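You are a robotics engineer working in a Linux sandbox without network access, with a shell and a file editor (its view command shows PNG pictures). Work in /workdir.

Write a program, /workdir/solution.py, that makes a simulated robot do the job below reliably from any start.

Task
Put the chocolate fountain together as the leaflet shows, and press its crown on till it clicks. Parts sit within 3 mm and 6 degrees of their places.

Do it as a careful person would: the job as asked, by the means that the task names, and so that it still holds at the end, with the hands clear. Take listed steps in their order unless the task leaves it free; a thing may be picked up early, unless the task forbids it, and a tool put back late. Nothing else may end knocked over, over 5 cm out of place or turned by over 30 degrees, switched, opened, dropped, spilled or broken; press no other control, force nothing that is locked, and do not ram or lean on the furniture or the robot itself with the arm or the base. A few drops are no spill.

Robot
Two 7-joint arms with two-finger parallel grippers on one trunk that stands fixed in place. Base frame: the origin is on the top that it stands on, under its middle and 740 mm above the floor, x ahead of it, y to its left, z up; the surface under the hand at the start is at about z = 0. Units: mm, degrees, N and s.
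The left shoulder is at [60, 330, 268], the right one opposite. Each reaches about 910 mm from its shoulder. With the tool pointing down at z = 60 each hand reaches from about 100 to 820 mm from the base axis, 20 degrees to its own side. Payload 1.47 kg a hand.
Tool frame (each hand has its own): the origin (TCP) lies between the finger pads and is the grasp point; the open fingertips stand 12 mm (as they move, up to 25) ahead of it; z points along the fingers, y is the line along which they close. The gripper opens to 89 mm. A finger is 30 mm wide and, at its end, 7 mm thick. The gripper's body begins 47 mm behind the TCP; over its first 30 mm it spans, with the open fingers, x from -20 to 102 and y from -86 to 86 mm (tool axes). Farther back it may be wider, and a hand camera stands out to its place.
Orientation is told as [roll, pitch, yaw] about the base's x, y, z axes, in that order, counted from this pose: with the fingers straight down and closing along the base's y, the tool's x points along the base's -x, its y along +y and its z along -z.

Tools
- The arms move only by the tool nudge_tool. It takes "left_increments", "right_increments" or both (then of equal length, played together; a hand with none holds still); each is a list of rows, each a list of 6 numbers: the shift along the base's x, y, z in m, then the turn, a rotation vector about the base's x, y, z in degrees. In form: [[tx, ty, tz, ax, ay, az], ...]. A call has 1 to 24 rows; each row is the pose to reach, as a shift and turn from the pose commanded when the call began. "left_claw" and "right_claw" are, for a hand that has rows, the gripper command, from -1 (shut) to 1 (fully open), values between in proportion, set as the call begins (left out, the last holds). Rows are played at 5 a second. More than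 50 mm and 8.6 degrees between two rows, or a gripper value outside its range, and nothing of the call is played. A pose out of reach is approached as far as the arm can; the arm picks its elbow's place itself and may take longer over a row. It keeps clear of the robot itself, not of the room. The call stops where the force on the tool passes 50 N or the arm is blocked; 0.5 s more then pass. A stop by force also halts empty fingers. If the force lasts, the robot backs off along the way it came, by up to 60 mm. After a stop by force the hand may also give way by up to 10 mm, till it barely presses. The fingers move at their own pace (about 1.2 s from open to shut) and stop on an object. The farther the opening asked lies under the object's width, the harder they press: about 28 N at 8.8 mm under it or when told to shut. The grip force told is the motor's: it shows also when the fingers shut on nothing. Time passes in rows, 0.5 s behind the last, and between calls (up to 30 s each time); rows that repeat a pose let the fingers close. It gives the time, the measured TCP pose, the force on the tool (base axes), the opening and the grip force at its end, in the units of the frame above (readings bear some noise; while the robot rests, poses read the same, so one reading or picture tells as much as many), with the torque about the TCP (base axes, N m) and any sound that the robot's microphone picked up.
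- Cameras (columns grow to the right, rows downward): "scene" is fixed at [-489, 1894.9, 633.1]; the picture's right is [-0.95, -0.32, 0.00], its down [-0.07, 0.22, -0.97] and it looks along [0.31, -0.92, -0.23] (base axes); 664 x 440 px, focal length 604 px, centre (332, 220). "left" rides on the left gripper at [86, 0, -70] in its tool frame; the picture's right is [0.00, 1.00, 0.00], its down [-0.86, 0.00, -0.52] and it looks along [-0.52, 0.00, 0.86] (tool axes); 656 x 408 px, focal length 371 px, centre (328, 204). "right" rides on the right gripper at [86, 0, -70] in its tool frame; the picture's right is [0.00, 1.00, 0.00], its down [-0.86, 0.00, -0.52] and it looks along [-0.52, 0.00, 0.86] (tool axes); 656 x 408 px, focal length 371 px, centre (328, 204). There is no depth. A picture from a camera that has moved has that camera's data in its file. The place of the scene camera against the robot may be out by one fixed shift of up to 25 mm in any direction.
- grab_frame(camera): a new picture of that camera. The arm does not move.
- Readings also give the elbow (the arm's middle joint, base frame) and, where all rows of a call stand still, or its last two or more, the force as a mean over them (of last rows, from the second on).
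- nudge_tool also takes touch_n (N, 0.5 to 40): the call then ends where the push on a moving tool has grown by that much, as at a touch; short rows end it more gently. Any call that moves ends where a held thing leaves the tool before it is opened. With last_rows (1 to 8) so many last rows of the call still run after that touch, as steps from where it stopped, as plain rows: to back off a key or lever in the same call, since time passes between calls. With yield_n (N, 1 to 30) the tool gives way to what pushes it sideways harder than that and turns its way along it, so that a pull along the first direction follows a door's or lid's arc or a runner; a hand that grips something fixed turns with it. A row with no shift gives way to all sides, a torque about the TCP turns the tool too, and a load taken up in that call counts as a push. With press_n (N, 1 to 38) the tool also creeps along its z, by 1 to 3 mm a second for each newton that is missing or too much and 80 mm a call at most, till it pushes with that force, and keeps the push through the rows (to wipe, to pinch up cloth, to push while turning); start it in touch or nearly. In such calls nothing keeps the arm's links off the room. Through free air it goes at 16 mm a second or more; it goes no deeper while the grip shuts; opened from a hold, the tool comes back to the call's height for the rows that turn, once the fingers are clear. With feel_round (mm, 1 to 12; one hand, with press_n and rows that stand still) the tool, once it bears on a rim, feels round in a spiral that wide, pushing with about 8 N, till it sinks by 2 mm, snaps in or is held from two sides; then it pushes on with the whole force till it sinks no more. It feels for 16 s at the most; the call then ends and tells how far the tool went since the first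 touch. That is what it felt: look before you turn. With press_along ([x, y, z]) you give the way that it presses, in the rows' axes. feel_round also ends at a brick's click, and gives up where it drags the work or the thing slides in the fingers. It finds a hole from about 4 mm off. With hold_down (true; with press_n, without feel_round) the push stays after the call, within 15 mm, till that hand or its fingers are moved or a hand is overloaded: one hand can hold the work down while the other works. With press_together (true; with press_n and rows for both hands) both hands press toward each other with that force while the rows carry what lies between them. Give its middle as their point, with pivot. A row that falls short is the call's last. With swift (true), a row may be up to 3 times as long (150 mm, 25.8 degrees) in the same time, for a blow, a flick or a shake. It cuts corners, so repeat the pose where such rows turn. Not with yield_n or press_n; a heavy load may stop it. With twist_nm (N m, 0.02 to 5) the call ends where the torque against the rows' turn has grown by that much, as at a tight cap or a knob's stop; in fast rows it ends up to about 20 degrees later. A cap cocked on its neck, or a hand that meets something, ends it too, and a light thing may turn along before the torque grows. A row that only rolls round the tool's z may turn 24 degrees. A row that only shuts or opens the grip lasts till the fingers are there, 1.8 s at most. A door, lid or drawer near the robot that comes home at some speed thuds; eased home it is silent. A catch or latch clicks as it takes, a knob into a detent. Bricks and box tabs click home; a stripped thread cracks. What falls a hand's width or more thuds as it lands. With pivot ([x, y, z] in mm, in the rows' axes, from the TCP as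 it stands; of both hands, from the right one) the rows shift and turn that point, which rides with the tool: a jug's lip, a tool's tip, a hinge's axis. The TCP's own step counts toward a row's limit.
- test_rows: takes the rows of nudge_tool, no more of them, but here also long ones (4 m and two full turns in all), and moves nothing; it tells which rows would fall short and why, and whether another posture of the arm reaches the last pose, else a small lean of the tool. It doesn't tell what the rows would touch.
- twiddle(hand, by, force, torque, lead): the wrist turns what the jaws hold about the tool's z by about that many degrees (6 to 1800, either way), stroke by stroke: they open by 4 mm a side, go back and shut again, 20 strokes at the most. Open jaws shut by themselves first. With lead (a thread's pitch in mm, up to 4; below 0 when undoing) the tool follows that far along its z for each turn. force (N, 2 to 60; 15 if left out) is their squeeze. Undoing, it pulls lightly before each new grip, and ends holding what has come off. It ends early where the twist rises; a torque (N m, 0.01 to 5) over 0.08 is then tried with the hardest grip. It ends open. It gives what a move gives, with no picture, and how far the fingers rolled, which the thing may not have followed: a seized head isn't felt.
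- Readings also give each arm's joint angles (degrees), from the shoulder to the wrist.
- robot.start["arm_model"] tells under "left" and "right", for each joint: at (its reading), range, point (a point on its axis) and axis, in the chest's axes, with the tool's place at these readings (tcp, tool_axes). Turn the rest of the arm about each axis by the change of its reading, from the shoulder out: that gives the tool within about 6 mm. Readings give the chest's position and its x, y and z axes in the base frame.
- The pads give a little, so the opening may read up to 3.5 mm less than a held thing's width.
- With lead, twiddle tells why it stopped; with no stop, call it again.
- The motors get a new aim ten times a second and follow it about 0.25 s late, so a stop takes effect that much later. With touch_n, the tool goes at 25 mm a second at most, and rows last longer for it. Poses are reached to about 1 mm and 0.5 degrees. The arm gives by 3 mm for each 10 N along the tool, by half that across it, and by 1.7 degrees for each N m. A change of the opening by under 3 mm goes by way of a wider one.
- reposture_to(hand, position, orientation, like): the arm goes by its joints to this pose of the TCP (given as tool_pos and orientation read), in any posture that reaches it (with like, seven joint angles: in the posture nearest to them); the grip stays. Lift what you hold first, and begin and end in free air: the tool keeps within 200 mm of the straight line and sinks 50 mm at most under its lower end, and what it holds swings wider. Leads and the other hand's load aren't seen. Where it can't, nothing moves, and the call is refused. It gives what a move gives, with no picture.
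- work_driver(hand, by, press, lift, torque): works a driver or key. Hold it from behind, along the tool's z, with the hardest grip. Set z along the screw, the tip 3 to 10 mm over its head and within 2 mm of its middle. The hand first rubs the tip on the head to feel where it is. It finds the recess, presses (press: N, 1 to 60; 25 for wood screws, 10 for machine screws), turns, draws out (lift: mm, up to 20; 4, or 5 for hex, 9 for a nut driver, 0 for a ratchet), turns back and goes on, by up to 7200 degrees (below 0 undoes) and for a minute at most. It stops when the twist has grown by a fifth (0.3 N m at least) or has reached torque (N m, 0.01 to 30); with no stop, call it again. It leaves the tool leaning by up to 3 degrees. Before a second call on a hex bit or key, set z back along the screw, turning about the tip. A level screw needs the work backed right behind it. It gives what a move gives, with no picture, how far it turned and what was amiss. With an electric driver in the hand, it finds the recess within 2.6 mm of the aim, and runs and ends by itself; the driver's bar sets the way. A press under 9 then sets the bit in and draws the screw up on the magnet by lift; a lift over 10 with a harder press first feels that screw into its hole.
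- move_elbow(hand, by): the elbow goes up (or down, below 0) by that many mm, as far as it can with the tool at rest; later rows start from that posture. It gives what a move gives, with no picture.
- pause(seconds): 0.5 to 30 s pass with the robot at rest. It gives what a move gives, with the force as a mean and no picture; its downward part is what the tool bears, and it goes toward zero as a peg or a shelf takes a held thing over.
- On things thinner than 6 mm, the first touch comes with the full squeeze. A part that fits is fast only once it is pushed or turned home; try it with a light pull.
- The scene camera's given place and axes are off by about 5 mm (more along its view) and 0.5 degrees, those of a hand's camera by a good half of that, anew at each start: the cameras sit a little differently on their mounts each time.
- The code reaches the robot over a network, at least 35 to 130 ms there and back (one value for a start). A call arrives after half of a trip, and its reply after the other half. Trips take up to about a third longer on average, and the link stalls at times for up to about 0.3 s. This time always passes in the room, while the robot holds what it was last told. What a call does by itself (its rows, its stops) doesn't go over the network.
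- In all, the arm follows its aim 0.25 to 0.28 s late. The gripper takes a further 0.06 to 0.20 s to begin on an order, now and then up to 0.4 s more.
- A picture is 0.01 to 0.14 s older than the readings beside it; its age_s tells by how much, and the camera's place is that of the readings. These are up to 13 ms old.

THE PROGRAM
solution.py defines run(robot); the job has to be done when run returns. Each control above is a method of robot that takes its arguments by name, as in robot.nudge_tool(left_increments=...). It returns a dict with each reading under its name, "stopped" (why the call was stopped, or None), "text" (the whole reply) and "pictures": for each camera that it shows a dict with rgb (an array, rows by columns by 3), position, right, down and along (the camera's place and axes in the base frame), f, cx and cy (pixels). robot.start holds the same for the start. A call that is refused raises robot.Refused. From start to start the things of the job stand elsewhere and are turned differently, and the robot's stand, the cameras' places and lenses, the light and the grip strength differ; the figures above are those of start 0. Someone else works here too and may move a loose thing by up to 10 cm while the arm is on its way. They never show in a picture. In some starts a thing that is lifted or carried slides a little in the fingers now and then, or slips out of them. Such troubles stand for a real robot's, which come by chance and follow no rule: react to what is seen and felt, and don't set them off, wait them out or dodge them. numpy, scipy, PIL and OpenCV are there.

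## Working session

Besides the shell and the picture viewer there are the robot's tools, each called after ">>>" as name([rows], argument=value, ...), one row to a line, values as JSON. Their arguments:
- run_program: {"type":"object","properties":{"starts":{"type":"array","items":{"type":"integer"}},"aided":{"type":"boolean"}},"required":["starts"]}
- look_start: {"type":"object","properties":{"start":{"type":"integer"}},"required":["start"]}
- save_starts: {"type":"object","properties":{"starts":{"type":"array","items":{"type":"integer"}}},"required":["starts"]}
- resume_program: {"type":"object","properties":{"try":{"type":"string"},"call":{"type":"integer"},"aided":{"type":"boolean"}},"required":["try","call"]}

Start 0 reads:
time: 0.0
left_tool_pos: [462.7, -0.3, 289.9]
left_orientation: [0.0, 0.0, 0.0]
left_ft_force: [0.0, 0.4, -0.4]
left_wrist_torque: [-0.02, 0.01, 0.01]
left_finger_gap: 88.7
left_grasp_force: 0.0
left_joint angles: [27.3, 8.4, 13.1, 96.8, -2.0, 75.0, -139.2]
left_elbow: [136.1, 276.6, 548.7]
right_tool_pos: [549.9, -330.5, 289.9]
right_orientation: [0.0, -0.1, -0.1]
right_ft_force: [-0.7, 0.0, 0.0]
right_wrist_torque: [0.02, 0.0, -0.02]
right_finger_gap: 89.0
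right_grasp_force: 0.1
right_joint angles: [102.0, -25.9, -87.7, 103.1, -26.4, 79.1, -160.0]
right_elbow: [136.3, -443.5, 531.6]
chest position: [0.2, 0.0, 267.9]
chest axes: [[1.0, 0.0, 0.0], [0.0, 1.0, 0.0], [0.0, 0.0, 1.0]]
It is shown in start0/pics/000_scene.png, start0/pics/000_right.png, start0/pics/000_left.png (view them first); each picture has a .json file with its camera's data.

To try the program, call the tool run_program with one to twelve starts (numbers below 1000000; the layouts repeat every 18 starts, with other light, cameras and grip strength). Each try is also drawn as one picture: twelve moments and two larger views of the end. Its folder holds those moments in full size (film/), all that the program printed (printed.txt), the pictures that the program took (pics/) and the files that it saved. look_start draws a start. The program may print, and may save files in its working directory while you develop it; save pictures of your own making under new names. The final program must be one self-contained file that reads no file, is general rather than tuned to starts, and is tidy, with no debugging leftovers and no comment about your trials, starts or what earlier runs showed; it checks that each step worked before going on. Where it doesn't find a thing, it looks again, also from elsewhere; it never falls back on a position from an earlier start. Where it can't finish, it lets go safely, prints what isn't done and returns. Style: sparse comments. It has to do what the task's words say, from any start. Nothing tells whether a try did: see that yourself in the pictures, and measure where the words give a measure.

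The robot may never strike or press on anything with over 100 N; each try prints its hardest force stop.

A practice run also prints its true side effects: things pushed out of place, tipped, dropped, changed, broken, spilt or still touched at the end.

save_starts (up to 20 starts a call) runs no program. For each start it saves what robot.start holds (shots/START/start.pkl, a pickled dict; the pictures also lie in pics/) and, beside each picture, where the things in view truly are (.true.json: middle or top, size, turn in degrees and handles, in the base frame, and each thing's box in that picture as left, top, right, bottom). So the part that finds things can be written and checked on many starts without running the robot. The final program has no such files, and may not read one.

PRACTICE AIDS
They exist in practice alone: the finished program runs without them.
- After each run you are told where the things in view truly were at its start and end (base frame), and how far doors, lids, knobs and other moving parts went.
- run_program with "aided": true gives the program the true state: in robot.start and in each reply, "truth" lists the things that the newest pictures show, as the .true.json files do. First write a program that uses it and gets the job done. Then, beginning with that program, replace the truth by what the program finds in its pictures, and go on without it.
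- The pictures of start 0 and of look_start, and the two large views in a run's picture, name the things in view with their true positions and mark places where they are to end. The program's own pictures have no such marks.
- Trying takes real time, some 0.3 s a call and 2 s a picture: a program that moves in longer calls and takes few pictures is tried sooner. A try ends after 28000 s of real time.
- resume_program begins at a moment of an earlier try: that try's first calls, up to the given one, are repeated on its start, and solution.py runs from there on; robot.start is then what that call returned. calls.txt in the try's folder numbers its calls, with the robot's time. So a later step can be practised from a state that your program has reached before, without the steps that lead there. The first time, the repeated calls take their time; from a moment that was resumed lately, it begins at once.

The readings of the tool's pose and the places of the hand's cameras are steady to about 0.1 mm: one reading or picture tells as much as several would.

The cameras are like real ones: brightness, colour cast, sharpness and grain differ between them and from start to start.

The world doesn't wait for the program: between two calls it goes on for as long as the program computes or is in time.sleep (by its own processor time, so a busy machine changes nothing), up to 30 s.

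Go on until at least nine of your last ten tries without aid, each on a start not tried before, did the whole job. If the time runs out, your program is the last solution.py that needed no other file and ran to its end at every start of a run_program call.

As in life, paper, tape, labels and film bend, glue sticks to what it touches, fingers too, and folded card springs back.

```bash
cd /workdir; ls -laR . | head -50; cat start0/pics/*.json; nproc; free -g
```

```text
.:
total 16
drwxr-xr-x  4 agent agent 4096 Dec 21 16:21 .
drwxr-xr-x 22 root  root  4096 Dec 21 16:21 ..
drwxr-xr-x  2 agent agent 4096 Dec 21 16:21 pics
drwxr-xr-x  3 agent agent 4096 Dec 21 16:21 start0

./pics:
total 8
drwxr-xr-x 2 agent agent 4096 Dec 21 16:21 .
drwxr-xr-x 4 agent agent 4096 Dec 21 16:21 ..

./start0:
total 12
drwxr-xr-x 3 agent agent 4096 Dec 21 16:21 .
drwxr-xr-x 4 agent agent 4096 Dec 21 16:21 ..
drwxr-xr-x 2 agent agent 4096 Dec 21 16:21 pics

./start0/pics:
total 1004
drwxr-xr-x 2 agent agent   4096 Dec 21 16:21 .
drwxr-xr-x 3 agent agent   4096 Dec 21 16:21 ..
-rw-r--r-- 1 agent agent    191 Jan  1  1970 000_left.json
-rw-r--r-- 1 agent agent 324526 Jan  1  1970 000_left.png
-rw-r--r-- 1 agent agent    191 Jan  1  1970 000_right.json
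-rw-r--r-- 1 agent agent 317316 Jan  1  1970 000_right.png
-rw-r--r-- 1 agent agent    196 Jan  1  1970 000_scene.json
-rw-r--r-- 1 agent agent 358306 Jan  1  1970 000_scene.png
{"position": [376.6, 1.0, 359.4], "right": [-0.0001, 1.0, 0.0008], "down": [0.8558, -0.0003, 0.5173], "along": [0.5173, 0.0008, -0.8558], "f": 370.8, "cx": 328.0, "cy": 204.0, "age_s": 0.024}{"position": [464.0, -330.5, 358.0], "right": [0.0008, 1.0, 0.0009], "down": [0.855, -0.0011, 0.5187], "along": [0.5187, 0.0003, -0.855], "f": 370.8, "cx": 328.0, "cy": 204.0, "age_s": 0.052}{"position": [-489.0, 1894.9, 633.1], "right": [-0.948, -0.3181, 0.0], "down": [-0.0723, 0.2156, -0.9738], "along": [0.3098, -0.9232, -0.2274], "f": 604.4, "cx": 332.0, "cy": 220.0, "age_s": 0.09}2
               total        used        free      shared  buff/cache   available
Mem:               3           0           3           0           0           3
Swap:              0           0           0
```

View /workdir/start0/pics/000_scene.png

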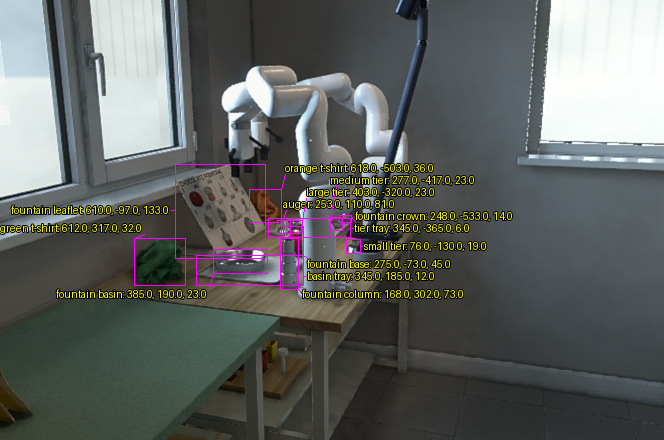

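View /workdir/start0/pics/000_left.png

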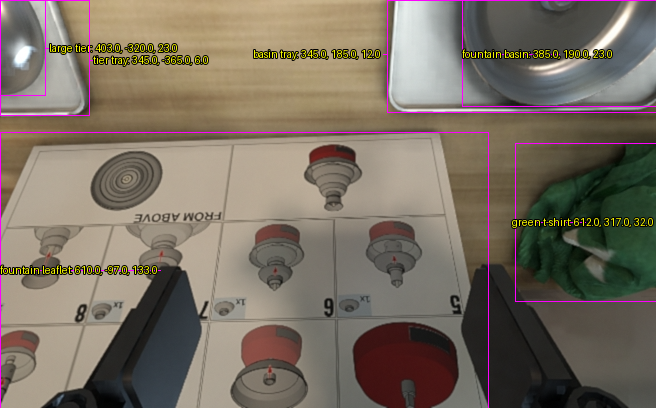

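View /workdir/start0/pics/000_right.png

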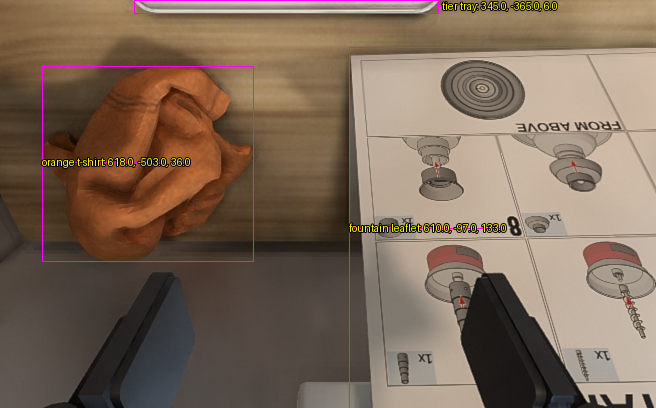

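>>> save_starts(starts=[0,1,2,3,4,5,6,7,8,9,10,11,12,13,14,15,16,17])

```text
shots/0: start.pkl, pics/000_scene.true.json, pics/000_right.true.json, pics/000_left.true.json
shots/1: start.pkl, pics/000_scene.true.json, pics/000_right.true.json, pics/000_left.true.json
shots/2: start.pkl, pics/000_scene.true.json, pics/000_right.true.json, pics/000_left.true.json
shots/3: start.pkl, pics/000_scene.true.json, pics/000_right.true.json, pics/000_left.true.json
shots/4: start.pkl, pics/000_scene.true.json, pics/000_right.true.json, pics/000_left.true.json
shots/5: start.pkl, pics/000_scene.true.json, pics/000_right.true.json, pics/000_left.true.json
shots/6: start.pkl, pics/000_scene.true.json, pics/000_right.true.json, pics/000_left.true.json
shots/7: start.pkl, pics/000_scene.true.json, pics/000_right.true.json, pics/000_left.true.json
shots/8: start.pkl, pics/000_scene.true.json, pics/000_right.true.json, pics/000_left.true.json
shots/9: start.pkl, pics/000_scene.true.json, pics/000_right.true.json, pics/000_left.true.json
shots/10: start.pkl, pics/000_scene.true.json, pics/000_right.true.json, pics/000_left.true.json
shots/11: start.pkl, pics/000_scene.true.json, pics/000_right.true.json, pics/000_left.true.json
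shots/12: start.pkl, pics/000_scene.true.json, pics/000_right.true.json, pics/000_left.true.json
shots/13: start.pkl, pics/000_scene.true.json, pics/000_right.true.json, pics/000_left.true.json
shots/14: start.pkl, pics/000_scene.true.json, pics/000_right.true.json, pics/000_left.true.json
shots/15: start.pkl, pics/000_scene.true.json, pics/000_right.true.json, pics/000_left.true.json
shots/16: start.pkl, pics/000_scene.true.json, pics/000_right.true.json, pics/000_left.true.json
shots/17: start.pkl, pics/000_scene.true.json, pics/000_right.true.json, pics/000_left.true.json
```

>>> look_start(start=1)

```text
time: 0.0
left_tool_pos: [405.2, 224.1, 305.5]
left_orientation: [0.0, -0.1, 0.1]
left_ft_force: [0.0, 0.5, 0.6]
left_wrist_torque: [0.0, -0.01, 0.02]
left_finger_gap: 88.9
left_grasp_force: 0.0
left_joint angles: [78.8, -37.6, -46.3, 125.3, -26.5, 83.4, -137.5]
left_elbow: [67.8, 483.5, 521.5]
right_tool_pos: [375.6, -111.0, 366.9]
right_orientation: [0.0, 0.0, 0.0]
right_ft_force: [0.2, -0.3, -0.5]
right_wrist_torque: [-0.01, -0.01, -0.03]
right_finger_gap: 88.8
right_grasp_force: 0.2
right_joint angles: [50.0, -18.3, -12.4, 112.2, -3.9, 85.7, -141.5]
right_elbow: [41.3, -368.8, 561.8]
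chest position: [0.0, 0.3, 267.9]
chest axes: [[1.0, 0.0, 0.0], [0.0, 1.0, 0.0], [0.0, 0.0, 1.0]]
pictures: runs/002_start1/pics/000_scene.png, runs/002_start1/pics/000_right.png, runs/002_start1/pics/000_left.png
```

```bash
cd /workdir; ls -R shots/0; for c in scene left right; do cat shots/0/pics/000_$c.true.json; echo; done; python3 -c "
import pickle,pprint
d=pickle.load(open('shots/0/start.pkl','rb'))
for k,v in d.items():
    if k=='pictures':
        for c,p in v.items(): print(c,{a:(b if a!='rgb' else b.shape) for a,b in p.items()})
    else: print(k,':',v)
"; python3 -V; pip list 2>/dev/null
```

```text
shots/0:
pics
start.pkl

shots/0/pics:
000_left.json
000_left.png
000_left.true.json
000_right.json
000_right.png
000_right.true.json
000_scene.json
000_scene.png
000_scene.true.json
{"time_s": 0.0, "things": [{"name": "fountain base", "centre": [275.0, -73.0, 45.0], "size": [144.0, 144.0, 90.0], "yaw": -136.0, "tilt": 0, "foot_top_z": [0.0, 90.0], "box": [281, 226, 303, 255]}, {"name": "fountain basin", "centre": [385.0, 190.0, 23.0], "size": [172.0, 172.0, 37.0], "yaw": 90.0, "tilt": 0, "foot_top_z": [4.0, 41.0], "box": [213, 249, 267, 273]}, {"name": "auger", "centre": [253.0, 110.0, 81.0], "size": [24.0, 24.0, 146.0], "yaw": 90.0, "tilt": 0, "foot_top_z": [8.0, 154.0], "box": [283, 220, 290, 238]}, {"name": "fountain column", "centre": [168.0, 302.0, 73.0], "size": [52.0, 52.0, 146.0], "yaw": -125.0, "tilt": 0, "foot_top_z": [0.0, 146.0], "box": [280, 238, 298, 289]}, {"name": "large tier", "centre": [403.0, -320.0, 23.0], "size": [128.0, 128.0, 38.0], "yaw": 90.0, "tilt": 0, "foot_top_z": [4.0, 42.0], "box": [277, 220, 302, 233]}, {"name": "medium tier", "centre": [277.0, -417.0, 23.0], "size": [104.0, 104.0, 38.0], "yaw": 90.0, "tilt": 0, "foot_top_z": [4.0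, 42.0], "box": [330, 217, 342, 230]}, {"name": "small tier", "centre": [76.0, -130.0, 19.0], "size": [82.0, 82.0, 38.0], "yaw": 7.0, "tilt": 0, "foot_top_z": [0.0, 38.0], "box": [346, 239, 360, 253]}, {"name": "fountain crown", "centre": [248.0, -533.0, 14.0], "size": [54.0, 54.0, 28.0], "yaw": 54.0, "tilt": 0, "foot_top_z": [0.0, 28.0], "box": [339, 215, 351, 222]}, {"name": "fountain leaflet", "centre": [610.0, -97.0, 133.0], "size": [420.0, 193.0, 265.0], "yaw": -88.0, "tilt": 0, "foot_top_z": [0.0, 265.0], "box": [175, 164, 265, 258]}, {"name": "orange t-shirt", "centre": [618.0, -503.0, 36.0], "corners": [[527.0, -454.0, 20.0], [606.0, -614.0, 12.0], [703.0, -551.0, 11.0], [619.0, -409.0, 13.0]], "top_z": 126.0, "box": [249, 189, 281, 222]}, {"name": "tier tray", "centre": [345.0, -365.0, 6.0], "size": [260.0, 280.0, 12.0], "yaw": -90.0, "tilt": 0, "foot_top_z": [0.0, 12.0], "box": [268, 218, 350, 237]}, {"name": "basin tray", "centre": [345.0, 185.0, 12.0], "size": [260.0, 280.0, 23.0], "yaw": -90.0, "tilt": 0, "foot_top_z": [0.0, 23.0], "box": [196, 255, 303, 285]}, {"name": "green t-shirt", "centre": [612.0, 317.0, 32.0], "corners": [[520.0, 343.0, 2.0], [608.0, 229.0, 3.0], [701.0, 264.0, 21.0], [609.0, 430.0, 4.0]], "top_z": 112.0, "box": [134, 238, 185, 285]}]}
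{"time_s": 0.0, "things": [{"name": "fountain base", "centre": [275.0, -73.0, 45.0], "size": [144.0, 144.0, 90.0], "yaw": -136.0, "tilt": 0, "foot_top_z": [0.0, 90.0]}, {"name": "fountain basin", "centre": [385.0, 190.0, 23.0], "size": [172.0, 172.0, 37.0], "yaw": 90.0, "tilt": 0, "foot_top_z": [4.0, 41.0], "box": [462, 0, 656, 106]}, {"name": "auger", "centre": [253.0, 110.0, 81.0], "size": [24.0, 24.0, 146.0], "yaw": 90.0, "tilt": 0, "foot_top_z": [8.0, 154.0]}, {"name": "fountain column", "centre": [168.0, 302.0, 73.0], "size": [52.0, 52.0, 146.0], "yaw": -125.0, "tilt": 0, "foot_top_z": [0.0, 146.0]}, {"name": "large tier", "centre": [403.0, -320.0, 23.0], "size": [128.0, 128.0, 38.0], "yaw": 90.0, "tilt": 0, "foot_top_z": [4.0, 42.0], "box": [0, 0, 45, 95]}, {"name": "medium tier", "centre": [277.0, -417.0, 23.0], "size": [104.0, 104.0, 38.0], "yaw": 90.0, "tilt": 0, "foot_top_z": [4.0, 42.0]}, {"name": "small tier", "centre": [76.0, -130.0, 19.0], "size": [82.0, 82.0, 38.0], "yaw": 7.0, "tilt": 0, "foot_top_z": [0.0, 38.0]}, {"name": "fountain crown", "centre": [248.0, -533.0, 14.0], "size": [54.0, 54.0, 28.0], "yaw": 54.0, "tilt": 0, "foot_top_z": [0.0, 28.0]}, {"name": "fountain leaflet", "centre": [610.0, -97.0, 133.0], "size": [420.0, 193.0, 265.0], "yaw": -88.0, "tilt": 0, "foot_top_z": [0.0, 265.0], "box": [0, 132, 488, 408]}, {"name": "orange t-shirt", "centre": [618.0, -503.0, 36.0], "corners": [[527.0, -454.0, 20.0], [606.0, -614.0, 12.0], [703.0, -551.0, 11.0], [619.0, -409.0, 13.0]], "top_z": 126.0}, {"name": "tier tray", "centre": [345.0, -365.0, 6.0], "size": [260.0, 280.0, 12.0], "yaw": -90.0, "tilt": 0, "foot_top_z": [0.0, 12.0], "box": [0, 0, 89, 115]}, {"name": "basin tray", "centre": [345.0, 185.0, 12.0], "size": [260.0, 280.0, 23.0], "yaw": -90.0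, "tilt": 0, "foot_top_z": [0.0, 23.0], "box": [387, 0, 656, 112]}, {"name": "green t-shirt", "centre": [612.0, 317.0, 32.0], "corners": [[520.0, 343.0, 2.0], [608.0, 229.0, 3.0], [701.0, 264.0, 21.0], [609.0, 430.0, 4.0]], "top_z": 112.0, "box": [515, 143, 656, 301]}]}
{"time_s": 0.0, "things": [{"name": "fountain base", "centre": [275.0, -73.0, 45.0], "size": [144.0, 144.0, 90.0], "yaw": -136.0, "tilt": 0, "foot_top_z": [0.0, 90.0]}, {"name": "fountain basin", "centre": [385.0, 190.0, 23.0], "size": [172.0, 172.0, 37.0], "yaw": 90.0, "tilt": 0, "foot_top_z": [4.0, 41.0]}, {"name": "auger", "centre": [253.0, 110.0, 81.0], "size": [24.0, 24.0, 146.0], "yaw": 90.0, "tilt": 0, "foot_top_z": [8.0, 154.0]}, {"name": "fountain column", "centre": [168.0, 302.0, 73.0], "size": [52.0, 52.0, 146.0], "yaw": -125.0, "tilt": 0, "foot_top_z": [0.0, 146.0]}, {"name": "large tier", "centre": [403.0, -320.0, 23.0], "size": [128.0, 128.0, 38.0], "yaw": 90.0, "tilt": 0, "foot_top_z": [4.0, 42.0]}, {"name": "medium tier", "centre": [277.0, -417.0, 23.0], "size": [104.0, 104.0, 38.0], "yaw": 90.0, "tilt": 0, "foot_top_z": [4.0, 42.0]}, {"name": "small tier", "centre": [76.0, -130.0, 19.0], "size": [82.0, 82.0, 38.0], "yaw": 7.0, "tilt": 0, "foot_top_z": [0.0, 38.0]}, {"name": "fountain crown", "centre": [248.0, -533.0, 14.0], "size": [54.0, 54.0, 28.0], "yaw": 54.0, "tilt": 0, "foot_top_z": [0.0, 28.0]}, {"name": "fountain leaflet", "centre": [610.0, -97.0, 133.0], "size": [420.0, 193.0, 265.0], "yaw": -88.0, "tilt": 0, "foot_top_z": [0.0, 265.0], "box": [349, 47, 656, 408]}, {"name": "orange t-shirt", "centre": [618.0, -503.0, 36.0], "corners": [[527.0, -454.0, 20.0], [606.0, -614.0, 12.0], [703.0, -551.0, 11.0], [619.0, -409.0, 13.0]], "top_z": 126.0, "box": [42, 66, 253, 261]}, {"name":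 "tier tray", "centre": [345.0, -365.0, 6.0], "size": [260.0, 280.0, 12.0], "yaw": -90.0, "tilt": 0, "foot_top_z": [0.0, 12.0], "box": [134, 0, 438, 13]}, {"name": "basin tray", "centre": [345.0, 185.0, 12.0], "size": [260.0, 280.0, 23.0], "yaw": -90.0, "tilt": 0, "foot_top_z": [0.0, 23.0]}, {"name": "green t-shirt", "centre": [612.0, 317.0, 32.0], "corners": [[520.0, 343.0, 2.0], [608.0, 229.0, 3.0], [701.0, 264.0, 21.0], [609.0, 430.0, 4.0]], "top_z": 112.0}]}
stopped : None
text : time: 0.0
left_tool_pos: [462.7, -0.3, 289.9]
left_orientation: [0.0, 0.0, 0.0]
left_ft_force: [0.0, 0.4, -0.4]
left_wrist_torque: [-0.02, 0.01, 0.01]
left_finger_gap: 88.7
left_grasp_force: 0.0
left_joint angles: [27.3, 8.4, 13.1, 96.8, -2.0, 75.0, -139.2]
left_elbow: [136.1, 276.6, 548.7]
right_tool_pos: [549.9, -330.5, 289.9]
right_orientation: [0.0, -0.1, -0.1]
right_ft_force: [-0.7, 0.0, 0.0]
right_wrist_torque: [0.02, 0.0, -0.02]
right_finger_gap: 89.0
right_grasp_force: 0.1
right_joint angles: [102.0, -25.9, -87.7, 103.1, -26.4, 79.1, -160.0]
right_elbow: [136.3, -443.5, 531.6]
chest position: [0.2, 0.0, 267.9]
chest axes: [[1.0, 0.0, 0.0], [0.0, 1.0, 0.0], [0.0, 0.0, 1.0]]
time : 0.0
left_tool_pos : [462.7, -0.3, 289.9]
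left_orientation : [0.0, 0.0, 0.0]
left_ft_force : [0.0, 0.4, -0.4]
left_wrist_torque : [-0.02, 0.01, 0.01]
left_finger_gap : 88.7
left_grasp_force : 0.0
left_joint angles : [27.3, 8.4, 13.1, 96.8, -2.0, 75.0, -139.2]
left_elbow : [136.1, 276.6, 548.7]
right_tool_pos : [549.9, -330.5, 289.9]
right_orientation : [0.0, -0.1, -0.1]
right_ft_force : [-0.7, 0.0, 0.0]
right_wrist_torque : [0.02, 0.0, -0.02]
right_finger_gap : 89.0
right_grasp_force : 0.1
right_joint angles : [102.0, -25.9, -87.7, 103.1, -26.4, 79.1, -160.0]
right_elbow : [136.3, -443.5, 531.6]
chest position : [0.2, 0.0, 267.9]
chest axes : [[1.0, 0.0, 0.0], [0.0, 1.0, 0.0], [0.0, 0.0, 1.0]]
scene {'position': array([-489. , 1894.9,  633.1]), 'right': array([-0.948 , -0.3181,  0.    ]), 'down': array([-0.0723,  0.2156, -0.9738]), 'along': array([ 0.3098, -0.9232, -0.2274]), 'f': 604.4, 'cx': 332.0, 'cy': 220.0, 'age_s': 0.09, 'rgb': (440, 664, 3)}
right {'position': array([ 464. , -330.5,  358. ]), 'right': array([8.e-04, 1.e+00, 9.e-04]), 'down': array([ 0.855 , -0.0011,  0.5187]), 'along': array([ 5.187e-01,  3.000e-04, -8.550e-01]), 'f': 370.8, 'cx': 328.0, 'cy': 204.0, 'age_s': 0.052, 'rgb': (408, 656, 3)}
left {'position': array([376.6,   1. , 359.4]), 'right': array([-1.e-04,  1.e+00,  8.e-04]), 'down': array([ 8.558e-01, -3.000e-04,  5.173e-01]), 'along': array([ 5.173e-01,  8.000e-04, -8.558e-01]), 'f': 370.8, 'cx': 328.0, 'cy': 204.0, 'age_s': 0.024, 'rgb': (408, 656, 3)}
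arm_model : {'left': {'at': [27.28, 8.41, 13.12, 96.78, -1.97, 75.01, -139.23], 'range': [[-175.0, 175.0], [-116.0, 118.0], [-175.0, 175.0], [-3.0, 181.0], [-175.0, 175.0], [-95.0, 178.0], [-175.0, 175.0]], 'point': [[60.0, 330.0, 0.0], [60.0, 330.0, 0.0], [98.1, 310.4, 289.9], [137.6, 276.6, 282.4], [405.1, 49.5, 268.8], [405.1, 49.5, 268.8], [462.7, -0.2, 171.8]], 'axis': [[0.0, 0.0, -1.0], [0.4583, 0.8888, 0.0], [-0.13, 0.067, -0.9892], [0.6459, 0.7627, -0.0332], [-0.7317, 0.6308, 0.2583], [0.653, 0.7574, 0.0001], [-0.0003, 0.0002, 1.0]], 'slides': [False, False, False, False, False, False, False], 'tcp': [462.7, -0.2, 22.0], 'tool_axes': [[-1.0, 0.0, -0.0003], [0.0, 1.0, -0.0002], [0.0003, -0.0002, -1.0]]}, 'right': {'at': [102.0, -25.93, -87.69, 103.11, -26.45, 79.14, -160.05], 'range': [[-175.0, 175.0], [-116.0, 118.0], [-175.0, 175.0], [-3.0, 181.0], [-175.0, 175.0], [-95.0, 178.0], [-175.0, 175.0]], 'point': [[60.0, -330.0, 0.0], [60.0, -330.0, 0.0], [86.6, -455.3, 263.5], [137.6, -442.6, 264.5], [477.9, -356.2, 268.7], [477.9, -356.2, 268.7], [549.5, -330.3, 171.8]], 'axis': [[0.0, 0.0, 1.0], [-0.9781, -0.208, 0.0], [0.0909, -0.4277, 0.8993], [-0.2264, 0.8705, 0.4369], [0.9239, 0.334, -0.1868], [-0.3401, 0.9404, -0.0006], [0.0017, 0.0, -1.0]], 'slides': [False, False, False, False, False, False, False], 'tcp': [549.8, -330.3, 22.0], 'tool_axes': [[-1.0, 0.0012, -0.0017], [0.0012, 1.0, 0.0], [0.0017, 0.0, -1.0]]}}
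Python 3.13.15
```

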